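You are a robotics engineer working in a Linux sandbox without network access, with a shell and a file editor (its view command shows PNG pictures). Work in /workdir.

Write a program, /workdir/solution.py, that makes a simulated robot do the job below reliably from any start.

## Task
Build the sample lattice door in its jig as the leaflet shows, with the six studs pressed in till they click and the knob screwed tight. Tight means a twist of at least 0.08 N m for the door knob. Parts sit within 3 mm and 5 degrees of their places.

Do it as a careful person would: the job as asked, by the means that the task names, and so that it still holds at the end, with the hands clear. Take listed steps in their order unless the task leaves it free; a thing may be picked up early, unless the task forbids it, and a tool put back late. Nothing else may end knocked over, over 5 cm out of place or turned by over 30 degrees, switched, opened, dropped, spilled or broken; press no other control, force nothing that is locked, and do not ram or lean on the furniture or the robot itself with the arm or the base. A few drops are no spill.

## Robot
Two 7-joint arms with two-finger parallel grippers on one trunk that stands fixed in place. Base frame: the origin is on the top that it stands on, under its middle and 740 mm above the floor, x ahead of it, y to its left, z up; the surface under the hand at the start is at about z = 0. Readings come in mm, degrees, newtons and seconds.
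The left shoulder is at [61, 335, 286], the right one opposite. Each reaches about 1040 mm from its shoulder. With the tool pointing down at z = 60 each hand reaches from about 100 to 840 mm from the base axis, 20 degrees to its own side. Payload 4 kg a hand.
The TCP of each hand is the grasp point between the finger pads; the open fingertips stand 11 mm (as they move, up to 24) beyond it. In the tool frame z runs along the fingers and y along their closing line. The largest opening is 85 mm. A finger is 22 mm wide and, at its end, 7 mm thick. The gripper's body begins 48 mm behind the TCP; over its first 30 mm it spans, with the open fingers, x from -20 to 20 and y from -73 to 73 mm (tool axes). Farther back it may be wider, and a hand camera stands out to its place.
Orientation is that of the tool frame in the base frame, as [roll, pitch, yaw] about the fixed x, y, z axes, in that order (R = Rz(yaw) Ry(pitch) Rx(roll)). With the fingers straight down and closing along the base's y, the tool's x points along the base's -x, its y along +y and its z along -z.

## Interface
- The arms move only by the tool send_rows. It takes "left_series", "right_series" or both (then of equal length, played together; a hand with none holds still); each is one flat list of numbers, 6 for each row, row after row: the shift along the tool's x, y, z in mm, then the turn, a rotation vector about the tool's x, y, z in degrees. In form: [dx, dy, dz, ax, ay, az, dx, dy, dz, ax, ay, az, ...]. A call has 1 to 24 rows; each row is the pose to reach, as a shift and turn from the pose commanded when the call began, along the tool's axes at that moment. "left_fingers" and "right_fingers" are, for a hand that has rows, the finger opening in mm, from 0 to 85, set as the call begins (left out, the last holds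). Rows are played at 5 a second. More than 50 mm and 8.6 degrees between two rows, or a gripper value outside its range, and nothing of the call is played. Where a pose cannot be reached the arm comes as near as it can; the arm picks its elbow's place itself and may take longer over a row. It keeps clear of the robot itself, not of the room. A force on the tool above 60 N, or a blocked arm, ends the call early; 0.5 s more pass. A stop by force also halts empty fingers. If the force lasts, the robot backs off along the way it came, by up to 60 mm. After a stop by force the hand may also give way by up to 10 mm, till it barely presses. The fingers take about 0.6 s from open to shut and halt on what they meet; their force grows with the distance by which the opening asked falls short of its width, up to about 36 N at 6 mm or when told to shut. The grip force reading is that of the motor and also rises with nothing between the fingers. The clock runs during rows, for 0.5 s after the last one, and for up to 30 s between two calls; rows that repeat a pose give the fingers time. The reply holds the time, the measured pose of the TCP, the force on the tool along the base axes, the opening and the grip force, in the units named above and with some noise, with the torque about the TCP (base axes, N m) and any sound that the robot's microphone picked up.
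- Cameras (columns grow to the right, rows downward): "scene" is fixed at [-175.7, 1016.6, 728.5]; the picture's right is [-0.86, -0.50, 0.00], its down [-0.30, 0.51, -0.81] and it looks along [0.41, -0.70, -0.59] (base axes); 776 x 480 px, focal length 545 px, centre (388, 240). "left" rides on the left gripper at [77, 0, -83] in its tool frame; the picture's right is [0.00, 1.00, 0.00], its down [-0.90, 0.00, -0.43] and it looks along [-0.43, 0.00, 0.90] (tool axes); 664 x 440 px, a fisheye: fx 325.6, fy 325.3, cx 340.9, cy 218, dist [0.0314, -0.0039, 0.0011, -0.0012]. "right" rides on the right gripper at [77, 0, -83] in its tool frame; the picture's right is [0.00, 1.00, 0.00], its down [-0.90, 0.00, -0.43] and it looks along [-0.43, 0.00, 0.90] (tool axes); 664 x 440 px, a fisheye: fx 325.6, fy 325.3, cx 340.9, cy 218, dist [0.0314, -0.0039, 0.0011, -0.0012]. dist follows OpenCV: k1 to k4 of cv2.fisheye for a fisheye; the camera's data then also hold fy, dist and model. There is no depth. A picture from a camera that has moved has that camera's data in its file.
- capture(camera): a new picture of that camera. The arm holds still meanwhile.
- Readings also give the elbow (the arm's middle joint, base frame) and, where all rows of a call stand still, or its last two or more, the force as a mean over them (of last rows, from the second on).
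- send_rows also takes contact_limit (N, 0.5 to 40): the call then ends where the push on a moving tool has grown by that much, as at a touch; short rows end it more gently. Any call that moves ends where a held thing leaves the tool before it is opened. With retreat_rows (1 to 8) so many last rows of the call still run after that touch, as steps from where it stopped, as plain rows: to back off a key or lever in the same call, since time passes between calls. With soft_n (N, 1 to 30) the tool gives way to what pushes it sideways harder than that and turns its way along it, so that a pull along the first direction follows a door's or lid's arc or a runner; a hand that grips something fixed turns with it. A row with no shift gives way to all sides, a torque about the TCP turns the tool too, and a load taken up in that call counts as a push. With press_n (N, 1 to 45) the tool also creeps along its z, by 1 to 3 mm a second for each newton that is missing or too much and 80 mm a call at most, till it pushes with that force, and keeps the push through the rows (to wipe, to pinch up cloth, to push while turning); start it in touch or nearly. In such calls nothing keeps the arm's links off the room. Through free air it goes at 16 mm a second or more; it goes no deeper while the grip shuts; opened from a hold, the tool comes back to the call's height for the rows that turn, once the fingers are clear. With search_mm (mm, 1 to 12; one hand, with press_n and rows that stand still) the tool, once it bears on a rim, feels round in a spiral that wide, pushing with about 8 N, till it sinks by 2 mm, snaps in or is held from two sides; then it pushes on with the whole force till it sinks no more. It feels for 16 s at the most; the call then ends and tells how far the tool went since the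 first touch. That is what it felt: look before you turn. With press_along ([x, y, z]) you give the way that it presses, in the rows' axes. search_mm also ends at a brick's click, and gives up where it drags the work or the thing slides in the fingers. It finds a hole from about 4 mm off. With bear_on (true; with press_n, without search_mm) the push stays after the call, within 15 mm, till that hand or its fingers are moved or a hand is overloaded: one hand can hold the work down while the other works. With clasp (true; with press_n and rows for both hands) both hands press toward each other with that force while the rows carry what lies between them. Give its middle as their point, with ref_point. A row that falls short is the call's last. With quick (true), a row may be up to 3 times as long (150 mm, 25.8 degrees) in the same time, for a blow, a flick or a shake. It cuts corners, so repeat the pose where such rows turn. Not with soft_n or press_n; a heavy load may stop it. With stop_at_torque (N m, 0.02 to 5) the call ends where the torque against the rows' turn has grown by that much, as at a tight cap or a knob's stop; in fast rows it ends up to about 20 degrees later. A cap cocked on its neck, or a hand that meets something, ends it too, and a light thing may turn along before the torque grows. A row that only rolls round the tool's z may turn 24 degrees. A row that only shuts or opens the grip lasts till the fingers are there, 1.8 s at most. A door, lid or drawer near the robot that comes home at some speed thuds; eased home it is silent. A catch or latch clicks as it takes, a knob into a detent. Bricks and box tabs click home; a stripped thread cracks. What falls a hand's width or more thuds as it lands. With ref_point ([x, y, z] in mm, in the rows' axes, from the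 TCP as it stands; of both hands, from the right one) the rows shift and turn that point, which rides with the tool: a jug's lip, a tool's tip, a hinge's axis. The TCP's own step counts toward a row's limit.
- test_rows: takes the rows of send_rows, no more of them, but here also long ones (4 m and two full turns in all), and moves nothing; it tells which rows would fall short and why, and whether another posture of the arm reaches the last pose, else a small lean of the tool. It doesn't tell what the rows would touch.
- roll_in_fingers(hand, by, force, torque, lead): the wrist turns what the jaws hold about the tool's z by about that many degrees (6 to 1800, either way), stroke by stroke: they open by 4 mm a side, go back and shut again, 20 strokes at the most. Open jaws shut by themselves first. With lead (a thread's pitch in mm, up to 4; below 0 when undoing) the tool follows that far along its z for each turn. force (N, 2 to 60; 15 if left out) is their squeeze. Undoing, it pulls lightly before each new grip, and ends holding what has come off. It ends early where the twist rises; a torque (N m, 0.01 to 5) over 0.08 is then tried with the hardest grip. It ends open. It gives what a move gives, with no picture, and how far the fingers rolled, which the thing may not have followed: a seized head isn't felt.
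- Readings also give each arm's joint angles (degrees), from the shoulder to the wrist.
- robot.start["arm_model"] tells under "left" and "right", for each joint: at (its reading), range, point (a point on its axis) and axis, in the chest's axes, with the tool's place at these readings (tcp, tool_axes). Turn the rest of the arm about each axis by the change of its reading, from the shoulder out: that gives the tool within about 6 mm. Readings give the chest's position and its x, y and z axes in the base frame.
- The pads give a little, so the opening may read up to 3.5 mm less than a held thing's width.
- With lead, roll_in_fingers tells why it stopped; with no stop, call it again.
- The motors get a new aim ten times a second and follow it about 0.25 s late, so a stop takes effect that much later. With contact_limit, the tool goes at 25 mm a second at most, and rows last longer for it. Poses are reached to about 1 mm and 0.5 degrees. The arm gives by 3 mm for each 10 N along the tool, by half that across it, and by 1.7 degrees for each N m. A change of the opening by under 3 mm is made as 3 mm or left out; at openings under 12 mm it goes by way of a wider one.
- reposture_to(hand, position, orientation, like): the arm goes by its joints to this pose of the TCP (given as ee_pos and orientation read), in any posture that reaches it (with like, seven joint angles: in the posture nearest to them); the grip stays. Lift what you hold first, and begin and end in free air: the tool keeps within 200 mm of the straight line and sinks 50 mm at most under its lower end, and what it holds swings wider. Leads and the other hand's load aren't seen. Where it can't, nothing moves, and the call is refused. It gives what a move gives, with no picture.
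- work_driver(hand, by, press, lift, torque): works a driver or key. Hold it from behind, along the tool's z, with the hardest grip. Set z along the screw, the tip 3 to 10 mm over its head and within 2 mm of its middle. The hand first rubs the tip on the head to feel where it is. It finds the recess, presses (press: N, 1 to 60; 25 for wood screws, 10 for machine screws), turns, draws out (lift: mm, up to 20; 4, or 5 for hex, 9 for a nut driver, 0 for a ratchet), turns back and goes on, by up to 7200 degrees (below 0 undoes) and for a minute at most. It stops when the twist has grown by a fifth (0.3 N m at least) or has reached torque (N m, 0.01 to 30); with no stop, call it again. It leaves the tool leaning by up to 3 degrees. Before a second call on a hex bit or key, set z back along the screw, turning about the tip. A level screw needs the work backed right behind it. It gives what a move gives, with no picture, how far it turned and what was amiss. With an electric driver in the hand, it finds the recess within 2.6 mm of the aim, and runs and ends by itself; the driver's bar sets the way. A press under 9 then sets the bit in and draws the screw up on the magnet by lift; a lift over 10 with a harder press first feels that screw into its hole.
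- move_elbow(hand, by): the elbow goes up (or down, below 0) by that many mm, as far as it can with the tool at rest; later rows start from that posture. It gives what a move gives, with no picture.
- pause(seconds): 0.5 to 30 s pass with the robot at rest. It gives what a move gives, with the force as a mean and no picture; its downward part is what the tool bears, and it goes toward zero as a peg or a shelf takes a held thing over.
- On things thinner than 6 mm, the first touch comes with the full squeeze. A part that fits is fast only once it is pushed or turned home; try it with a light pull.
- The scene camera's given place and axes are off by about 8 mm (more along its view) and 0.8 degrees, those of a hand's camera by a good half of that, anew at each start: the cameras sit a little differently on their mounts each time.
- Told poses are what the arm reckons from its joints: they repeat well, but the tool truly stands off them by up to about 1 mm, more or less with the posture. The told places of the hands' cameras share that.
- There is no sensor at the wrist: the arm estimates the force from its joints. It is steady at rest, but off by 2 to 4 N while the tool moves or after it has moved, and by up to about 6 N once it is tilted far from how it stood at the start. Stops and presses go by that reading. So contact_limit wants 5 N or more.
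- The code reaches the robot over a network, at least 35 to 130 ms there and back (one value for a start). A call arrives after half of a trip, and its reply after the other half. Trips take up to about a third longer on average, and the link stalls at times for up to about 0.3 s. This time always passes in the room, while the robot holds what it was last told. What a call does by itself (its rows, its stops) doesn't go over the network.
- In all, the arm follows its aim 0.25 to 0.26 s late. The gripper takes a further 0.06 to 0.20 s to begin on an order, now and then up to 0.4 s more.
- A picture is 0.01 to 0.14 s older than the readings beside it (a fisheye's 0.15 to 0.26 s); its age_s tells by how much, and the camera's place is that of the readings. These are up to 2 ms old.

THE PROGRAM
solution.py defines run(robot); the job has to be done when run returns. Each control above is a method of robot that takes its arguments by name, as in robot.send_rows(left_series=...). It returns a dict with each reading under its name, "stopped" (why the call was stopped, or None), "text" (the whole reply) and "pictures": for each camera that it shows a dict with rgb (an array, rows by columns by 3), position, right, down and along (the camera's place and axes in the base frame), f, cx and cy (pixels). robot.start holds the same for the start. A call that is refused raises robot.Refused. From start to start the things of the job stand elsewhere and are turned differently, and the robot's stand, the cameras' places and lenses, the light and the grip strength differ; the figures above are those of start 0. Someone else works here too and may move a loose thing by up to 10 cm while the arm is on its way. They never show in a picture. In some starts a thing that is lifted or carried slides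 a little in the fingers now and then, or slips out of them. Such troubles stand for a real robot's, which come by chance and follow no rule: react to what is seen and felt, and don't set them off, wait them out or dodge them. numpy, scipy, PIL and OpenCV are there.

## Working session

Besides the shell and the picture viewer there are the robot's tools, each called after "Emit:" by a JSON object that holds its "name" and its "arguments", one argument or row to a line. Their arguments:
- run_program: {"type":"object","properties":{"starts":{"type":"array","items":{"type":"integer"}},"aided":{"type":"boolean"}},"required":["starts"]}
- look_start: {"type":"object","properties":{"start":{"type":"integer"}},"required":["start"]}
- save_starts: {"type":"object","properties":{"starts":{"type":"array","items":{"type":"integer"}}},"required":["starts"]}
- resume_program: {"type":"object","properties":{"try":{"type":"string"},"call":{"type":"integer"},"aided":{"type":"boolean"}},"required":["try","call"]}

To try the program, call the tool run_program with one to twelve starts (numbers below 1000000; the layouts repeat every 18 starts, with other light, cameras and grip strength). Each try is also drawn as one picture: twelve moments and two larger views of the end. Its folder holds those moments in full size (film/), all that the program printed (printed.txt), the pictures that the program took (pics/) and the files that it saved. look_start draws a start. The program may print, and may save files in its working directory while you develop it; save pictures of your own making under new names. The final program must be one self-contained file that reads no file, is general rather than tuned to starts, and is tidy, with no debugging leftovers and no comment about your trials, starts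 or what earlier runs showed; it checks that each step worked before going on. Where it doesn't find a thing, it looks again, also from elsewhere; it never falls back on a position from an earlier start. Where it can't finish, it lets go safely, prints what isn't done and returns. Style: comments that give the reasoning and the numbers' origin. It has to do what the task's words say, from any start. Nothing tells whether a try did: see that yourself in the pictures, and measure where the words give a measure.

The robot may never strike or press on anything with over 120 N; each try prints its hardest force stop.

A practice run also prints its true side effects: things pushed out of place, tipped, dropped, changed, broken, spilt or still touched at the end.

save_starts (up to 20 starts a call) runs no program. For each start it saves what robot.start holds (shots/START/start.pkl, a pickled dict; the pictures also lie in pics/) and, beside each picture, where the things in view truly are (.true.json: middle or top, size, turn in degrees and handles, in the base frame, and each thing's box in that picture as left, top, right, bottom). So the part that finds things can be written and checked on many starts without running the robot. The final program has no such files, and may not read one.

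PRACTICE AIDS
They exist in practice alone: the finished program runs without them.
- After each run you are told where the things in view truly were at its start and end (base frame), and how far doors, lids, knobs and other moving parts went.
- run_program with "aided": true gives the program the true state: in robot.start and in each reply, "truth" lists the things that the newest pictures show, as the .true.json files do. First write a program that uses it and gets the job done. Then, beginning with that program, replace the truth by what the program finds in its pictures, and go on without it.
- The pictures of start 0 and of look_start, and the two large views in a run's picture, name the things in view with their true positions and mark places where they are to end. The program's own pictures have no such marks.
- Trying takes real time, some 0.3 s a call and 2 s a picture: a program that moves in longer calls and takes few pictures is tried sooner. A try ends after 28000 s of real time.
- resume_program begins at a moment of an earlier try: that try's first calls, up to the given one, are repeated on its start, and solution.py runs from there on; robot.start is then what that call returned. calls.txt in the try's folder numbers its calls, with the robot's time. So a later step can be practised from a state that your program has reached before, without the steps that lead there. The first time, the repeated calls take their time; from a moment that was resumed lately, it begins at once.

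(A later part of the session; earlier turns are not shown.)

```bash
cd /workdir && cat src/g_bench.py
```

```text
# ---------------------------------------------------------------------------
# What is known of the bench, and getting about on it
# ---------------------------------------------------------------------------

STOCK = {"hinge stile": 1, "lock stile": 1, "kick rail": 1, "lock rail": 1, "head rail": 1, "stud": 6, "muntin": 1,
         "panel": 2, "long bar": 2, "short bar": 3, "knob": 1, "rack": 1}
SIGHT = at(77, 0, -83) @ ry(-13)  # the line of sight midway between the picture's top and the fingers
SURE = 0.42  # agreement with the pictures: a thing that is there has 0.5 to 0.8, a wrong pose about 0.25


def jig_as_seen(picture, near):
    """Where the jig seems to be to a camera whose own place is still off, most of all along its view."""
    fits = []
    for nearer in (0, 8, -8, 16, -16, 24, -24):
        seen = Thing("jig", at(*picture.pose[:3, 2] * -nearer) @ near, (10, 10, 10, 1, 1, 2))
        search([picture], seen, (), (18, 18, 3, 0, 0, 3))
        refine([picture], [seen], [seen], (), (6, 4, 3, 2, 2))
        fits.append((agreement([picture], seen, ())[0], seen))
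        if fits[-1][0] > 0.68:
            break
    return max(fits, key=lambda fit: fit[0])[1]


class Bench:
    def __init__(self, robot):
        self.robot = robot
        self.arms = [Arm(robot, name) for name in HANDS]
        self.jig, self.room, self.surveyed = None, Solids(), False
        self.loose, self.fitted = [], []
        self.held = None  # the plan whose thing is in the fingers
        self.lost = None  # a thing that has fallen and is not found yet, at the pose where it was last held

    @property
    def things(self):
        return [self.jig] + self.fitted + self.loose if self.jig else []

    @property
    def door(self):
        return raised(self.jig.pose, BOARD_TOP)

    def other(self, arm):
        return self.arms[arm is self.arms[0]]

    # --- Getting about

    def furnish(self, leaflet):
        """Note what stands round the jig, and give each arm a rest out to its own side, with the elbow up."""
        self.room = fixtures(self.jig.pose, leaflet)
        for arm in self.arms:
            postures = [np.array([-bearing, 18, 0, 97, 0, 65, 0], float) for bearing in (70, 45, 20, 0, -20)]
            arm.rest = max(postures, key=lambda joints: arm.body(joints).gap(self.room, 15))
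        for arm in self.arms:
            # But for a hand-over only one arm is away from its rest, so the other one is a fixture like any.
            arm.fixtures = MAST + self.room + self.other(arm).column + self.other(arm).body(self.other(arm).rest)

    def holder(self):
        return self.held and self.held.arm

    def obstacles(self, arm, without=None):
        """All that the arm keeps clear of in transit, but for its own column."""
        obstacles = BENCH + arm.fixtures + solids_of([thing for thing in self.things if thing is not without], 7)
        other = self.other(arm)
        return obstacles + other.present() + self.held.carried.along(other.pose) if other is self.holder() else obstacles

    def park(self, arm):
        if not arm.parked and arm is not self.holder():
            rest = np.r_[arm.rest[:6], np.clip(arm.joints[6], -110, 110)]
            for attempt in range(3):
                route = arm.way_to(arm.chain(rest)[0], hand_solids(arm.opening), self.obstacles(arm) + self.other(arm).present())
                if route:
                    arm.glide(route[0])
                    arm.take_posture(rest)
                    arm.parked = True
                    return
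                self.unwind(arm)
            raise Mishap(f"the {arm.name} arm finds no way to its rest")

    def unwind(self, arm):
        """Get out of a posture that has joints at their ends: straight up, then by the joints to a plain one."""
        arm.move(raised(arm.aim, max(20, 190 - arm.pose[2, 3])), 20)
        postures = [np.r_[first, arm.rest[1:6], np.clip(arm.joints[6], -110, 110)] for first in range(-120, 121, 15)]
        for joints in sorted(postures, key=lambda joints: length(arm.chain(joints)[0][:3, 3] - arm.pose[:3, 3])):
            way = hand_solids(85).along(rows_between(arm.pose, arm.chain(joints)[0]))
            if (way + arm.body(joints)).gap(self.obstacles(arm)) > 0:
                return arm.take_posture(joints)

    def approaches(self, arm, goal, opening, from_here=True, more=Solids()):
        """Clear ways for the empty hand: from where it is, then anew from rest.  Each is (rest, rows, last posture)."""
        hand, obstacles = hand_solids(max(arm.opening, opening)), self.obstacles(arm) + more
        route = from_here and arm.route(arm.joints, arm.aim, goal, hand, obstacles)
        if route:
            yield None, *route
        # The twist at the outset decides how much of the turning the elbow takes off the last joint.
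        rests = [np.r_[arm.rest[:6], last] for last in (-130, -65, 0, 65, 130)]
        rests.sort(key=lambda joints: -math.cos(math.radians(arm.polar(goal)[5] - arm.polar(arm.chain(joints)[0])[5])))
        for rest in rests[:1] + [rest for rest in rests[1:] if rest[6] % 130 == 0]:
            route = arm.route(rest, arm.chain(rest)[0], goal, hand, obstacles)
            if route:
                yield rest, *route
                return

    def go(self, arm, approach, opening):
        rest, rows, _ = approach
        self.park(self.other(arm))
        if rest is not None:
            self.park(arm)
            arm.take_posture(rest)
        arm.parked = False
        arm.glide(rows, opening=opening)

    def travel(self, arm, goal, opening):
        """Take the empty hand to this pose by a way that is clear; False if there is none."""
        approach = next(self.approaches(arm, goal, opening), None)
        if approach:
            self.go(arm, approach, opening)
        return bool(approach)

    def look(self, target, distance, arms=None, twists=range(-135, 136, 45), slants=(0, 22, 42)):
        """A picture of the target from about that far, as steeply as an arm can take it; None if none can."""
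        options = []
        for arm, slant, twist in itertools.product(arms or self.arms, slants, twists):
            heading = math.degrees(math.atan2(*(target - arm.shoulder)[1::-1])) + twist
            for side in range(0, 360, 45) if slant else (0,):
                sight = at(*target) @ rz(side) @ ry(slant) @ rz(heading - side) @ DOWN @ at(z=-distance)
                pose = sight @ inverse(SIGHT)
                if arm.ease(pose) > 8:
                    way = step_between(arm.pose, pose)
                    cost = 2 * slant + length(way[:3]) / 20 + length(way[3:]) / 6 + 30 * (not self.other(arm).parked)
                    options.append((cost, arm, pose, rod(sight[:3, 3], target + unit(sight[:3, 3] - target) * 40, 5)))
        tries = 0
        for _, arm, pose, line in sorted(options, key=lambda option: option[0]):
            fixed = BENCH + arm.fixtures + arm.column
            if tries < 6 and line.gap(fixed) > 0 and hand_solids(85).along(pose).gap(fixed + solids_of(self.things, 8)) > 0:
                tries += 1
                if self.travel(arm, pose, 85):
                    return arm.picture()
        return None

    # --- The first look round

    def find_jig(self):
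        """Each arm looks down on the bench before its own shoulder, then to either side of that."""
        pictures = []
        for bearing in (0, 40, -30):
            waiting = self.arms * 2  # one hand may have to make way for the other first
            while waiting:
                arm = waiting.pop(0)
                route = arm.route(arm.joints, arm.aim, arm.from_polar((bearing, 340, 290, 0, 0, 0)),
                                  hand_solids(85), MAST + self.other(arm).body(self.other(arm).joints))
                if route:
                    waiting = [entry for entry in waiting if entry is not arm]
                    arm.glide(route[0])
                    pictures.append(arm.picture())
            view = TopView(pictures, at(300), 1000, 5)
            for _, pose in view.proposals(JIG_FAMILY, 3, lambda pose: True):
                picture = best_pictures(pictures, Thing("jig", pose), 1)[0]
                seen = max((jig_as_seen(picture, pose @ rz(turn)) for turn in (0, 180)),
                           key=lambda seen: agreement([picture], seen, ())[0])
                if agreement([picture], seen, ())[0] > SURE:
                    self.jig = Thing("jig", flat(*seen.place[:2], yaw_of(seen.pose)), ON_BENCH)
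                    # Till it has been seen, the leaflet is taken to stand as near as it ever could.
                    self.furnish(self.jig.pose @ at(y=170) @ LEAFLET_ON_STAND)
                    return
        raise Mishap("the jig is not to be seen")

    def calibrate(self, arm, pictures):
        """Seen with the hand turned three ways, the jig tells how the camera truly sits on the hand."""
        for twist, along in ((-100, -70), (0, 0), (100, 70)):
            target = apply(self.door, (along * arm.outward, 0, 0))
            picture = self.look(target, 220, [arm], (twist,)) or self.look(target, 320, [arm], (twist,))
            if picture:
                seen = jig_as_seen(picture, self.jig.pose)
                picture.slack.pose = (inverse(picture.told) @ self.jig.pose @ inverse(seen.pose) @ picture.pose
                                      @ inverse(arm.mount.pose))
                pictures.append(picture)
                trace("calibration view", agreement([picture], self.jig, ())[0])  # DBG
        self.adjust(pictures, [self.jig])

    def adjust(self, pictures, things):
        """Fit things, cameras and the arms' slack to all these pictures at once."""
        free = things + [arm.mount for arm in self.arms] + [picture.slack for picture in pictures]
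        refine(pictures, things, free, self.things)
        self.jig.pose = flat(*self.jig.place[:2], yaw_of(self.jig.pose), self.jig.place[2])
        trace("mounts", *(step_between(at(), arm.mount.pose) for arm in self.arms), self.jig.place)  # DBG

    def survey_spots(self):
        """Spots whose pictures overlap and cover the bench between the two neighbouring kits."""
        return [apply(self.jig.pose, (x, y, 0)) for i, x in enumerate((-440, -150, 150, 440))
                for y in (-170, 130)[::1 if i % 2 else -1]]

    def first_survey(self):
        if not self.jig:
            self.find_jig()
        close, wide = [], []
        for arm in self.arms:
            self.calibrate(arm, close)
            spots = [spot for spot in self.survey_spots() if arm.outward * spot[1] > 0]
            wide += [self.look(spot, 310, [arm]) or self.look(spot, 310) for spot in spots[::-arm.outward]]
        pictures = close + [picture for picture in wide if picture]
        leaflet = fit_leaflet(pictures, self.take_stock(pictures).leaflet_foot())
        self.furnish(leaflet)
        self.leaflet = leaflet  # DBG
        self.adjust(pictures, [self.jig] + [thing for thing in self.loose if isinstance(thing.shape, Blocks)])
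        self.seek(FAMILIES, self.jig.place, pictures)
        self.surveyed = True

    # --- Keeping track of the loose things

    def missing(self, family):
        known = sum(thing.kind in family.kinds for thing in self.loose + self.fitted)
        return sum(STOCK[kind] for kind in family.kinds) - known

    def within_job(self, pose):
        x, y, _ = apply(inverse(self.jig.pose), pose[:3, 3])
        return -550 < x < 640 and -420 < y < 400

    def has_room(self, thing):
        if isinstance(thing.shape, Turned):
            return solids([(-3.5, 3.5) * 3], at(*head_of(thing))).gap(solids_of(self.things)) > 0
        return solids_of([thing], -3).gap(solids_of(self.loose + self.fitted)) > 0

    def adopt(self, thing, quality):
        """Enter a thing among the loose ones, if it is clearly seen and its place is not taken."""
        if quality <= SURE or not self.has_room(thing):
            return False
        trace("found", thing.kind, thing.place, round(yaw_of(thing.pose), 1), round(quality, 2), thing.roll)  # DBG
        self.loose.append(thing)
        if self.lost and self.lost.kind == thing.kind:
            thing.handled = self.lost.handled
        if self.lost and self.missing(FAMILY_OF[self.lost.kind]) <= 0:
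            self.lost = None
        return True

    def take_stock(self, pictures):
        """Forget the things at whose places these pictures show bare bench, and look for those that are missing."""
        view = TopView(pictures, self.jig.pose, 720, 2)
        for thing in list(self.loose):
            inside = view.under(thing.pose, np.subtract(FAMILY_OF[thing.kind].outline, 3))
            if thing.place[2] < 3 and (view.covered[inside] < 0.3).mean() > 0.4:
                trace("gone", thing.kind, thing.place)  # DBG
                self.loose.remove(thing)
        for thing in self.things:
            view.erase(thing)
        for family in FAMILIES:
            if self.missing(family) > 0:
                fallen = self.lost and self.lost.handled and self.lost.kind in family.kinds
                kinds, rolls = ([self.lost.kind], self.lost.rolls) if fallen else (family.kinds, (0,))
                fits = [(score, *identify(pictures, family, pose, self.things, kinds, rolls)[:2])
                        for score, pose in view.proposals(family, self.missing(family) + 2, self.within_job)]
                for _, thing, quality in sorted(fits, key=lambda fit: -fit[0] / 2 - fit[2]):
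                    if self.missing(family) > 0 and self.adopt(thing, quality):
                        view.erase(thing)
        return view

    def seek(self, families, near, pictures=()):
        """Look at each stretch of bench that these pictures show badly, nearest first, till nothing is missing."""
        spots = apply(self.jig.pose, grid_of(np.arange(-500, 600, 60), np.arange(-350, 380, 60), (6,)))
        hidden = self.room + MAST + solids_of([self.jig]) + self.arms[0].column + self.arms[1].column
        spots = [spot for spot in spots if solids([(-1, 1) * 3], at(*spot)).gap(hidden, 1) > 0]
        spots, pictures, counted = np.array(sorted(spots, key=lambda spot: length(spot - near))), list(pictures), 0
        while any(self.missing(family) > 0 for family in families):
            for picture in pictures[counted:]:
                spots = spots[picture.shows(picture.project(spots)) * sharpness(picture, spots) < 0.65]
            if not len(spots):
                break
            picture, spots, counted = self.look(spots[0], 290), spots[1:], len(pictures)
            if picture:
                pictures.append(picture)
                self.take_stock(pictures)

    def align(self, picture, *hiding):
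        """Correct the camera's place by the jig and the door, so that things are measured against the door."""
        picture.slack.expect(at(), (1.5, 1.5, 1.5, 0.3, 0.3, 0.3))
        door = [self.jig] + [thing for thing in self.fitted if isinstance(thing.shape, Blocks)]
        refine([picture], door, [picture.slack], self.things + list(hiding), (6, 4, 3, 2, 2))
        trace("aligned", step_between(at(), picture.slack.pose).round(2).tolist())  # DBG

    def two_looks(self, target, distance):
        """Pictures from straight above and from the side, which together also tell heights."""
        pictures = [self.look(target, distance), self.look(target, distance, slants=(30, 42))]
        return [picture for picture in pictures if picture]

    def fallen_fit(self, pictures, lost, radius):
        """The pose within the radius, lying on any face, in which the lost thing agrees best with the pictures."""
        family, others = FAMILY_OF[lost.kind], [thing for thing in self.things if thing is not lost]
        best = lost, 0.0
        for roll in lost.rolls:
            fits = [identify(pictures, family, pose, others, [lost.kind], [roll])[0] for picture in pictures
                    for pose in likely_places(picture, Thing(lost.kind, lost.pose, roll=roll), others, radius, 4)]
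            # Twice round, for the fit in another roll may end at the limit of its leeway.
            for count in (3, 1):
                # The leaflet's foot has the edges of a long part, but nothing can lie within it.
                fits = [fit for fit in fits if solids_of([fit]).gap(self.room) > -12]
                fits = sorted(fits, key=lambda fit: -agreement(pictures, fit, others)[1])[:count]
                fits = [identify(pictures, family, fit.pose, others, [lost.kind], lost.rolls)[0] for fit in fits]
            best = max([best] + [(fit, agreement(pictures, fit, others)[0]) for fit in fits], key=lambda entry: entry[1])
            if best[1] > SURE + 0.15:
                break
        return best

    def tumbled_fit(self, pictures, level, radius):
        """The best of a level fit of the lost stud or knob and of those at any tilt, with its agreement."""
        def merit(fit):
            # A fit with more freedom always agrees a little better than one that is held to the bench.
            return agreement(pictures, fit, self.things)[1] + 8 * (fit is level and level.place[2] < 3)

        fits = [tumbled(pictures, level.kind, spot, self.things) for spot in brass_spots(pictures, self.lost, self.things, radius)]
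        trace("tumbled", [(*fit.place.round(), round(fit.pose[2, 0], 2), round(merit(fit)), self.has_room(fit)) for fit in fits + [level]])  # DBG
        best = max(filter(self.has_room, [level] + [fit for fit in fits if merit(fit) > 6]), key=merit, default=level)
        if best.place[2] > 3:
            best.expect(best.pose, TUMBLED)
        return best, agreement(pictures, best, self.things)[0]

    def find_lost(self):
        """A fallen thing may lie on the bench, the jig, the door or other parts."""
        lost = self.lost
        # The arm goes on for up to 60 mm before it stops, and round things roll on.
        for radius in (80, 200):
            pictures = self.two_looks(lost.place * (1, 1, 0), 140 + radius)
            thing, quality = self.fallen_fit(pictures, lost, radius)
            if isinstance(lost.shape, Turned) and (quality < SURE + 0.25 or thing.place[2] > 3):
                thing, quality = self.tumbled_fit(pictures, thing, radius)
            # So many poses were tried that a wrong one may well agree a little, though hardly along many edges.
            if self.adopt(thing, quality - 0.08 + max(0, agreement(pictures, thing, self.things)[1]) / 600):
                self.lost = None
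                return
        self.seek([FAMILY_OF[lost.kind]], lost.place, pictures)
```

```bash
cd /workdir && cat src/h_planning.py
```

```text
# ---------------------------------------------------------------------------
# Choosing an arm, a grasp and a way
# ---------------------------------------------------------------------------

CARRY = 55.0  # a carried thing's underside: the pressed studs' heads are the highest things, at 44 mm
STAND_OFF, SPARE = 70.0, 16.0  # in a hand-over: how far back a hand waits, and how much wider than the part it opens

# Per kind: its width where it is taken, the fingertips' height above its underside, and the places along it
# where the pads bear on plain wood.  The tips keep above the jig's fences (stiles), the ledges (rails) and
# the frame (panels).
HOLDS = {"hinge stile": (28, 8, (0, 25, -15, 45, 65)), "lock stile": (28, 8, (0, 25, -15, 45, 65, -85)),
         "kick rail": (28, 12, (0, 20, -20, 38, -38, 65, -65)), "lock rail": (28, 12, (0, 20, -20, 38, -38, 65, -65)),
         "head rail": (28, 12, (0, 20, -20, 38, -38, 65, -65)),
         "muntin": (16, 3, (0, 14, -14, 28, -28, 42, -42)), "panel": (29.6, 10, (0, 18, -18)),
         "long bar": (10, 2.5, (0, 21, -21, 43, -43, 66, -66, 86, -86)),
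         "short bar": (10, 2.5, (0, 41, -41, 58, -58)), "knob": (24, 15, (0,))}


class Grasp:
    """The tool's pose in a thing's frame, with the lower corner of the fingertips at the given height.

    With a roll the hand comes down leaning sideways (`taking`); the closing pads then square the thing up.
    frame: the one that the other measures are given in, for a thing that lies on a slant.
    """

    def __init__(self, width, tips, x=0.0, y=0.0, turn=0.0, pitch=0.0, cost=0.0, roll=0.0, frame=at()):
        self.width, self.cost, self.up = width, cost + abs(pitch) / 2 + 2.5 * abs(roll), frame[:3, 2]
        tip = frame @ flat(x, y, turn, tips + 11 * abs(math.sin(math.radians(pitch))))
        self.pose, self.taking = (tip @ rx(lean) @ DOWN @ ry(pitch) @ at(z=-fingertip(width)) for lean in (0, roll))

    def covers(self, along, within=9, height=7):
        """Whether this point of a lying thing's axis comes to lie between the pads, that near to their middle."""
        x, _, z = apply(inverse(self.taking), (along, 0, height))
        return abs(x) < within and z < fingertip(self.width) - 1.5


def stud_grasp(way, shift, turn, pitch=0.0, roll=0.0, higher=0.0):
    """A lying stud held by its "head", "shank" or "ends", that far off the pads' middle; None if that can't hold."""
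    skew = abs((turn + 45) % 90 - 45)
    # The head is so nearly a ball that it may be taken well askew.
    width, middle, cost = {"head": (13.6 + skew / 16, 4, 0), "shank": (5.6, -14, 50), "ends": (27, -2.1, 30)}[way]
    x, y, _ = apply(flat(middle, 0, turn), (shift, 0, 0))
    tips = 1.3 + higher + (width / 2 + 10) * abs(math.sin(math.radians(roll)))
    grasp = Grasp(width, tips, x, y, turn, pitch, cost + skew + abs(shift) + 8 * higher, roll)
    holds = {"head": grasp.covers(4), "shank": grasp.covers(-7), "ends": grasp.covers(11) and grasp.covers(-15, 12.5)}[way]
    clear = hand_solids(round(width + 6)).along(grasp.taking).gap(solids(SHAPES["stud"].boxes)) > 0.8
    return grasp if holds and clear else None


@functools.lru_cache(None)
def odd_stud_grasps():
    """Many more holds, spread at random, for a stud that lies close to a wall or at the end of the reach."""
    random, grasps = np.random.default_rng(0), []
    for count in range(3000):
        skew, pitch, roll, shift = random.uniform(-1, 1, 4) * (1, 50, 10, 1) * (1, *random.integers(0, 2, 2), 1)
        turn = 180 * random.integers(2)
        grasps.append(stud_grasp("head", 12 * shift, turn + 44 * skew, pitch, roll))
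        if count % 2:
            grasps += [stud_grasp("ends", 10 * shift, turn + 90 + 28 * skew, pitch / 2),
                       stud_grasp("shank", 2 * shift, turn + 8 * skew, pitch / 4)]
        if count % 6 == 0:  # for one in a groove beside the jig's pads, which are 4 mm high
            grasps += [stud_grasp("ends", 10 * shift, turn + 90 + 20 * skew, higher=4),
                       stud_grasp("head", 10 * shift, turn + 44 * skew, higher=4)]
    return [grasp for grasp in grasps if grasp]


def lying_knob_grasps():
    """Across the head or from end to end, and as high up as the pads still reach below the widest part."""
    grasps = []
    for turn, skew, shift, tips, pitch in itertools.product(range(0, 360, 90), (0, 18, -18), (0, 4, -4, 8, -8), (3, 7, 10.5),
                                                            (0, 15, -15, 30, -30, 45, -45)):
        width, middle, height, cost = (30, -4.4, 11, 15) if turn % 180 else (24 + abs(skew) / 10, 0.6, 14, 0)
        x, y, _ = apply(flat(middle, 0, turn + skew), (shift, 0, 0))
        grasp = Grasp(width, tips, x, y, turn + skew, pitch, cost + abs(skew) + abs(shift) + tips)
        grasps += [grasp] * bool(grasp.covers(middle, 8.5, height - 2))
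    return grasps


def rolled_grasps(kind, roll):
    """Holds on a wooden part that has rolled over, square to those of its faces that stand nearly upright."""
    grasps = []
    for face, x in itertools.product((90, 180, -90), HOLDS[kind][2]):
        slant, boxes = abs((roll - face + 180) % 360 - 180), boxes_round(rx(face), SHAPES[kind].boxes)
        sections = [boxes[(boxes[:, 0, 0] < x + half) & (boxes[:, 0, 1] > x - half), 1:] for half in (3, 13)]
        middle, whole = ((section.min((0, 2)), section.max((0, 2))) for section in sections)
        # Only where the part is the same all along the pads, with no pin or shoulder between them.
        if slant < 55 and np.allclose(middle, whole):
            (left, bottom), (right, top) = whole
            grasps += [Grasp(round(right - left, 1), bottom + part * (top - bottom), x, (left + right) / 2, turn, pitch,
                             abs(x) / 3 + 40 * part + slant / 2, frame=shape_of(kind, roll).axis @ rx(-face))
                       for part in (0.25, 0.45, 0.6) for turn in (0, 180) for pitch in (0, 20, -20, 40, -40)]
    return grasps


@functools.lru_cache(None)
def grasps_for(kind, roll, to_fit):
    """to_fit: the thing goes straight into the door, and not just to a handier spot on the bench."""
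    # A lying stud or knob is taken leaning toward its head, so that the camera is on top once it hangs
    # upright.  The pads cover the head's straight part and leave 8 mm or more of the shank free.
    if kind == "stud" and to_fit:
        return [Grasp(13.6, 1.3, x, pitch=-lean, cost=lean / 2) for x, lean in ((5.4, 18), (2.0, 30), (-0.3, 45))]
    if kind == "knob" and roll == 90:
        return [Grasp(24, 2, -3, pitch=-lean) for lean in (10, 20, 32, 45)] if to_fit else lying_knob_grasps()
    if kind == "stud":
        return list(filter(None, (stud_grasp("head", shift, turn, pitch) for shift in (0, -6, 6, -10, 10)
                                  for turn in (0, 180) for pitch in (0, 20, -20, 40, -40, 55, -55))))
    if roll and kind != "knob":
        return rolled_grasps(kind, roll)
    width, tips, places = (12, 21, (0,)) if roll else HOLDS[kind]  # a knob that stands on its head is taken by its stem
    turns = range(0, 360, 30) if kind == "knob" else (0, 180)
    leans = [(pitch, 0) for pitch in (0, 10, -10, 20, -20, 32, -32, 45, -45)] + [(0, 10), (0, -10)] * (width > 25)
    grasps = [Grasp(width, tips, x, 0, turn, pitch, abs(x) / 3, lean) for x in places for turn in turns for pitch, lean in leans]
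    if kind == "panel" and not to_fit:
        grasps += [Grasp(63.6, 8, 0, 0, turn + 90, pitch, 10, lean) for turn in turns for pitch, lean in leans]
    return grasps


class Plan:
    def __init__(self, arm, thing, grasp, opening, goal):
        self.arm, self.thing, self.grasp, self.opening, self.goal = arm, thing, grasp, opening, goal
        self.pick, self.place = thing.pose @ grasp.taking, goal @ grasp.pose
        self.near_pick = at(*thing.pose[:3, :3] @ grasp.up * 22) @ self.pick
        self.over_pick = raised(self.pick, max(25, CARRY - thing.corners[:, 2].min()))
        self.over_place = raised(self.place, max(0, CARRY - thing.moved(goal).corners[:, 2].min()))
        self.as_picked = self.in_hand = inverse(grasp.pose)
        self.carried = hand_solids(grasp.width) + solids(thing.shape.boxes, self.in_hand, 2)
        self.wide = max(50, opening)  # the fingers open wide for a look between them
        self.approach = self.seat = None


class Planner(Bench):
    def __init__(self, robot):
        super().__init__(robot)
        self.setbacks = collections.Counter()  # how often an arm has failed with a grasp
        self.ways = {}  # the approaches that have been worked out since anything last moved

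    def strain(self, arm, pose, opening, obstacles, least, up=np.array([0, 0, 1])):
        """What it costs to come down to this pose: more near a thing or a joint's limit; None if it can't be done."""
        ease = min(arm.ease(pose), arm.ease(raised(pose, 50)))
        if ease < 2.5:
            return None
        hand = hand_solids(opening).along([pose, at(*25 * up) @ pose, raised(pose, 55)])
        gap = hand.gap(obstacles, 4)
        if gap < least or hand.gap(BENCH, 2) < 0.5:
            return None
        return 4 * (4 - gap) + max(0, 12 - ease)

    def options(self, thing, goals, grasps):
        """The plans whose two ends are in reach and clear, the easiest first."""
        things = solids_of(other for other in self.things if other is not thing)
        options = []
        for arm in self.arms:
            obstacles = arm.fixtures + arm.column + things
            for grasp in grasps:
                pick = thing.pose @ grasp.taking
                # 6 mm on either side of the thing, or 3 mm where its neighbours leave no more.
                for spare in (12, 6):
                    picking = self.strain(arm, pick, grasp.width + spare, obstacles, 1, thing.pose[:3, :3] @ grasp.up)
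                    if picking is not None:
                        break
                else:
                    continue
                way = step_between(arm.pose, pick)
                picking += (grasp.cost + 2 * (12 - spare) + length(way[:3]) / 60 + length(way[3:]) / 25
                            + 12 * (not self.other(arm).parked) + 20 * self.setbacks[arm, grasp])
                for goal in goals:
                    placing = self.strain(arm, goal @ grasp.pose, grasp.width + 4, obstacles, 0.1)
                    if placing is not None:
                        turning = length(step_between(pick, goal @ grasp.pose)[3:]) / 12
                        options.append((picking + placing / 2 + turning, Plan(arm, thing, grasp, grasp.width + spare, goal)))
        return sorted(options, key=lambda option: option[0])

    def ways_to(self, plan, from_here):
        """The approaches after which the arm also gets down to the thing."""
        arm = plan.arm
        key = arm, plan.pick.tobytes(), from_here
        if key not in self.ways:
            self.ways[key] = [approach for approach in self.approaches(arm, plan.over_pick, plan.wide, from_here)
                              if arm.follow(approach[2], rows_between(plan.over_pick, plan.pick))]
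        return self.ways[key]

    def passable(self, plan, from_here):
        """Whether the arm gets there, down and up, over to the goal and down again, all within its joints' ranges."""
        arm = plan.arm
        obstacles = self.obstacles(arm, plan.thing)
        for plan.approach in self.ways_to(plan, from_here):
            over = arm.route(plan.approach[2], plan.over_pick, plan.over_place, plan.carried, obstacles)
            down = over and arm.follow(over[1], rows_between(plan.over_place, plan.place))
            if down and arm.links(down[-1]).gap(obstacles) > 0:
                return True
        return False

    def first_passable(self, options, tries=16, from_here=True):
        within_reach = (plan for _, plan in options[:6 * tries] if self.ways_to(plan, from_here))
        return next((plan for plan in itertools.islice(within_reach, tries) if self.passable(plan, from_here)), None)

    def free_spots(self, thing, near):
        """Poses on the bench where the thing would lie 30 mm clear of all else, nearest first; then those with 14 mm."""
        others = solids_of(other for other in self.things if other is not thing)
        others += MAST + self.room + self.arms[0].column + self.arms[1].column
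        spots = apply(self.jig.pose, grid_of(np.arange(-480, 541, 60), np.arange(-280, 301, 20), (0,)))
        tight = []
        for spot, yaw in itertools.product(sorted(spots, key=lambda spot: length(spot - near)), range(0, 360, 45)):
            pose = flat(*spot[:2], yaw_of(self.jig.pose) + yaw)
            x, y, _ = apply(inverse(self.jig.pose) @ pose, thing.moved(at()).corners).T
            gap = solids(thing.shape.boxes, pose).gap(others, 31) if x.min() > -515 and y.min() > -350 else 0
            if gap > 30:
                yield pose
            elif gap > 14:
                tight.append(pose)
        yield from tight

    def takers(self, thing):
        """The grasps with which some arm can lift the thing from where it lies, the best first."""
        options = self.options(thing, [thing.pose], grasps_for(thing.kind, thing.roll, False))
        if thing.kind == "stud" and (len(options) < 12 or options[0][0] > 50):
            options = sorted(options + self.options(thing, [thing.pose], odd_stud_grasps()), key=lambda option: option[0])
        return list(dict.fromkeys(plan.grasp for _, plan in options))[:30]

    def plan_by_way_of_bench(self, thing, goals):
        """A plan that lays the thing down where some arm can take it as the door needs it."""
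        takers = self.takers(thing)
        spots = self.free_spots(thing, (thing.place + goals[0][:3, 3]) / 2)
        self.loose.remove(thing)
        try:
            # The nearest few dozen spots and headings first, the easiest of them foremost; then farther ones.
            for _ in range(12 * bool(takers)):
                stops = []
                for spot in itertools.islice(spots, 48):
                    onward = self.options(thing.moved(spot), goals, grasps_for(thing.kind, thing.roll, True)[:44])
                    there = onward and self.options(thing, [spot], takers)
                    if there:
                        stops.append((there[0][0] + 2 * onward[0][0], there, onward))
                for _, there, onward in sorted(stops, key=lambda stop: stop[0])[:8]:
                    plan = self.first_passable(onward, 3, False) and self.first_passable(there, 4)
                    if plan:
                        return plan
        finally:
            self.loose.append(thing)
        return None

    def plan_to_lay_down(self, plan, goals=()):
        """A plan that takes the held thing to a free spot; with goals, to one from which it can go on to them.  Or None."""
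        arm, thing = plan.arm, plan.thing
        fixed, obstacles = arm.fixtures + arm.column + solids_of(self.things), self.obstacles(arm)
        plans = (Plan(arm, thing, plan.grasp, plan.opening, spot) for spot in self.free_spots(thing, arm.pose[:3, 3])
                 if self.strain(arm, spot @ plan.grasp.pose, plan.grasp.width + 8, fixed, 1) is not None
                 and (not goals or self.options(thing.moved(spot), goals, grasps_for(thing.kind, 0, True)[:44])))
        for aside in itertools.islice(plans, 60):
            route = arm.route(arm.joints, arm.aim, aside.over_place, aside.carried, obstacles)
            if route and arm.follow(route[1], rows_between(aside.over_place, aside.place)):
                return aside
        return None

    def meetings(self, plan, grasp):
        """Poses between the arms for the held part's upright frame, with both hands at ease; the easiest first."""
        arms, options = (plan.arm, self.other(plan.arm)), []
        # Neither hand is to point upward.  Lying level, a hand needs 130 mm to pass over the door.
        spots = grid_of((300, 380, 460, 540), (-120, 0, 120), (130, 190, 280))
        for roll, yaw in itertools.product(range(0, 360, 15), range(0, 360, 30)):
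            turn = rz(yaw) @ rx(roll)
            tools = turn @ inverse(plan.thing.shape.axis) @ plan.grasp.pose, turn @ grasp.pose
            for spot in spots if max(tool[2, 2] for tool in tools) < 0.1 else ():
                ease = min(arm.ease(at(*spot) @ tool @ at(z=-away)) for arm, tool in zip(arms, tools) for away in (0, STAND_OFF))
                if ease > 12:
                    turning = length(step_between(plan.arm.pose, tools[0])[3:])
                    options.append((spot[2] / 5 + max(0, 35 - ease) + turning / 8, at(*spot) @ turn))
        return [pose for _, pose in sorted(options, key=lambda option: option[0])]

    def plan_to_hand_over(self, plan):
        """A plan that holds the part up for the other hand, and that hand's plan to take it by its true sides; or None."""
        giver, taker, thing = plan.arm, self.other(plan.arm), plan.thing
        obstacles, back = self.obstacles(giver), inverse(thing.shape.axis)
        fixed = BENCH + MAST + self.room + giver.column + taker.column + solids_of(self.things, 7)

        def sweep(grasp):
            return hand_solids(grasp.width + SPARE).along([grasp.pose @ at(z=-away) for away in (0, 30, STAND_OFF)])

        giving = sweep(plan.grasp).along(back)
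        grasps = (grasp for grasp in sorted(grasps_for(thing.kind, 0, True), key=lambda grasp: grasp.cost)
                  if giving.gap(sweep(grasp)) > 5)
        for grasp in itertools.islice(grasps, 12):
            both = giving + sweep(grasp) + solids(SHAPES[thing.kind].boxes)
            clear = [pose for pose in self.meetings(plan, grasp) if both.along(pose).gap(fixed) > 5]
            # The easiest few are much alike, and may all fail for the same reason.
            for pose in clear[:12:3] + clear[12::1 + len(clear) // 12]:
                holding = Plan(giver, thing, plan.grasp, plan.opening, pose @ back)
                taking = Plan(taker, Thing(thing.kind, pose), grasp, grasp.width + SPARE, pose)
                route, waiting = giver.route(giver.joints, giver.aim, holding.place, plan.carried, obstacles), taking.pick @ at(z=-STAND_OFF)
                there = route and giver.links(route[1]) + plan.carried.along(holding.place)
                approach = route and next(self.approaches(taker, waiting, taking.opening, False, there), None)
                if approach and taker.follow(approach[2], rows_between(waiting, taking.pick)):
                    return holding, taking
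        return None

    def way_out(self, thing):
        """A shift along the bench that takes a hemmed-in part to where the fingers fit beside it, or None."""
        others = solids_of(other for other in self.things if other is not thing) + self.room + MAST
        body, start = solids(thing.shape.boxes), thing.pose
        allowed = np.minimum(0, body.along(start).gaps(others, 1) - 1)
        for distance, bearing in itertools.product((15, 30, 50), range(0, 360, 45)):
            shift = at(*apply(rz(yaw_of(start) + bearing), (distance, 0, 0)))
            if (body.along(rows_between(start, shift @ start, 5)).gaps(others, 1) >= allowed).all():
                thing.pose = shift @ start
                takers, thing.pose = self.takers(thing), start
                if len(takers) > 3:
                    return shift
        return None
```

```bash
cd /workdir && ls runs/024_start46/pics/*.png | wc -l; ls runs/024_start46/pics/*.png | sed 's/.*\///; s/.png//' | tr '\n' ' '; cat dev/t57.py | head -30; cat dev/dbg.py | head -60
```

```text
156
000_left 000_right 000_scene 004_left 008_right 014_left 016_left 019_left 021_left 025_left 031_left 033_left 036_left 038_left 041_left 043_left 049_right 052_right 054_right 061_left 077_left 094_left 100_left 107_left 109_left 112_left 117_left 121_left 123_left 143_left 149_left 152_left 155_left 178_left 180_left 187_left 190_left 192_left 209_left 214_left 220_left 224_left 228_left 231_left 235_left 237_left 241_left 244_left 246_left 249_left 251_left 259_left 269_left 276_left 279_left 281_left 297_left 304_left 307_left 309_left 325_left 332_left 334_left 338_left 341_left 345_left 351_left 358_left 360_left 363_left 367_left 369_left 380_left 382_left 385_left 389_left 392_left 402_left 404_left 408_left 411_left 415_left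 421_left 432_left 434_left 437_left 441_left 444_left 462_left 470_left 472_left 476_left 480_left 522_left 527_left 530_left 532_left 551_left 558_left 561_left 563_left 569_left 587_left 596_left 601_left 603_left 606_left 609_left 620_left 626_left 632_left 638_left 663_left 671_left 674_left 676_left 693_left 700_left 703_left 705_left 723_left 730_left 733_left 735_left 752_left 760_left 764_left 766_left 781_left 787_left 790_left 792_left 807_left 814_left 818_left 820_left 825_left 827_left 829_left 834_left 836_left 838_left 843_left 845_left 858_left 860_left 862_left 868_left 871_left 873_left 888_left 899_left 901_left 907_left 924_left 926_left from lib import *
ims=[]
for a in sys.argv[1:]:
    run,ns=a.split(':'); P=run_pictures(run); ims+=[P[int(n)-1]().rgb for n in ns.split(',')]
save('p.png',tile(ims,2 if len(ims)<5 else 3))


# ---- development only ----
import pickle, time, traceback
np.set_printoptions(precision=1, suppress=True, linewidth=220)
_LOG = []
_ST = {"clock": 0.0, "n": 0}
def trace(*a):
    if not _LOG: _LOG.append(open("log.txt", "w"))
    print("%6.1f" % _ST["clock"], *[round(float(x), 2) if isinstance(x, (float, np.floating)) else x for x in a], file=_LOG[0], flush=True)
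def _extra(text):
    return [l[:300] for l in text.split("\n") if l.strip() and not l.startswith(("clock", "left_", "right_", "chest", "left joints", "right joints", "stops so far"))]
def trace_move(arm, aim, options):
    r = arm.reply; _ST["clock"] = r["clock"]; d = arm.pose[:3, 3] - aim[:3, 3]
    if r["clock"] > _ST.get("cap", 2500): raise _Cap()
    o = {k[:7]: v for k, v in options.items() if k not in ("press_along", "ref_point")}
    trace("  .", arm.name[0], arm.pose[:3, 3], "d", d, round(length(step_between(aim, arm.pose)[3:]), 1), "F", np.array(r[arm.name + "_force"]), "w", arm.width, *(["M", str(r[arm.name + "_moment"]), "g", r[arm.name + "_grasp_force"]] if _ST.get("M") else []), o or "", np.round(arm.joints).astype(int), _extra(arm.text) or "")
_PICS = []
def trace_picture(arm, picture):
    _ST["n"] += 1; picture.number = _ST["n"]; _PICS.append((arm.name, arm.width, arm.pose, arm.mount.pose)); trace("  picture", _ST["n"], arm.name)
    pickle.dump(_PICS, open("pics.pk", "wb"))
def dump(bench, name="state.pk"):
    pickle.dump({"jig": bench.jig.pose, "leaflet": bench.leaflet, "loose": [(t.kind, t.pose) for t in bench.loose], "fitted": [(t.kind, t.pose) for t in bench.fitted], "mounts": [a.mount.pose for a in bench.arms]}, open(name, "wb"))
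def maybe_drop(job, plan, rows): pass
class _Cap(BaseException): pass
_run = run
def run(robot):
    try: _run(robot)
    except _Cap: print("CAP")
```

```bash
cd /workdir && cat > dev/t66.py <<'E'
import sys,glob,cv2,numpy as np
run=sys.argv[1]; ims=[]
for n in sys.argv[3].split(','):
    f=glob.glob(f'/workdir/runs/{run}/pics/{int(n):03d}_*.png')[0]
    im=cv2.resize(cv2.imread(f)[:, 60:620],None,fx=.7,fy=.7,interpolation=cv2.INTER_AREA)
    cv2.putText(im,n,(5,22),0,.8,(255,255,255),2); ims.append(im)
while len(ims)%4: ims.append(ims[0]*0)
cv2.imwrite(sys.argv[2],np.vstack([np.hstack(ims[i:i+4]) for i in range(0,len(ims),4)]))
E
python3 dev/t66.py 024_start46 pics/p.png 209,214,220,224,228,231,235,237,241,244,246,249; python3 dev/t66.py 024_start46 pics/q.png 587,596,601,603,606,609,620,626,632,638,663,671
```

```text
(no output)
```

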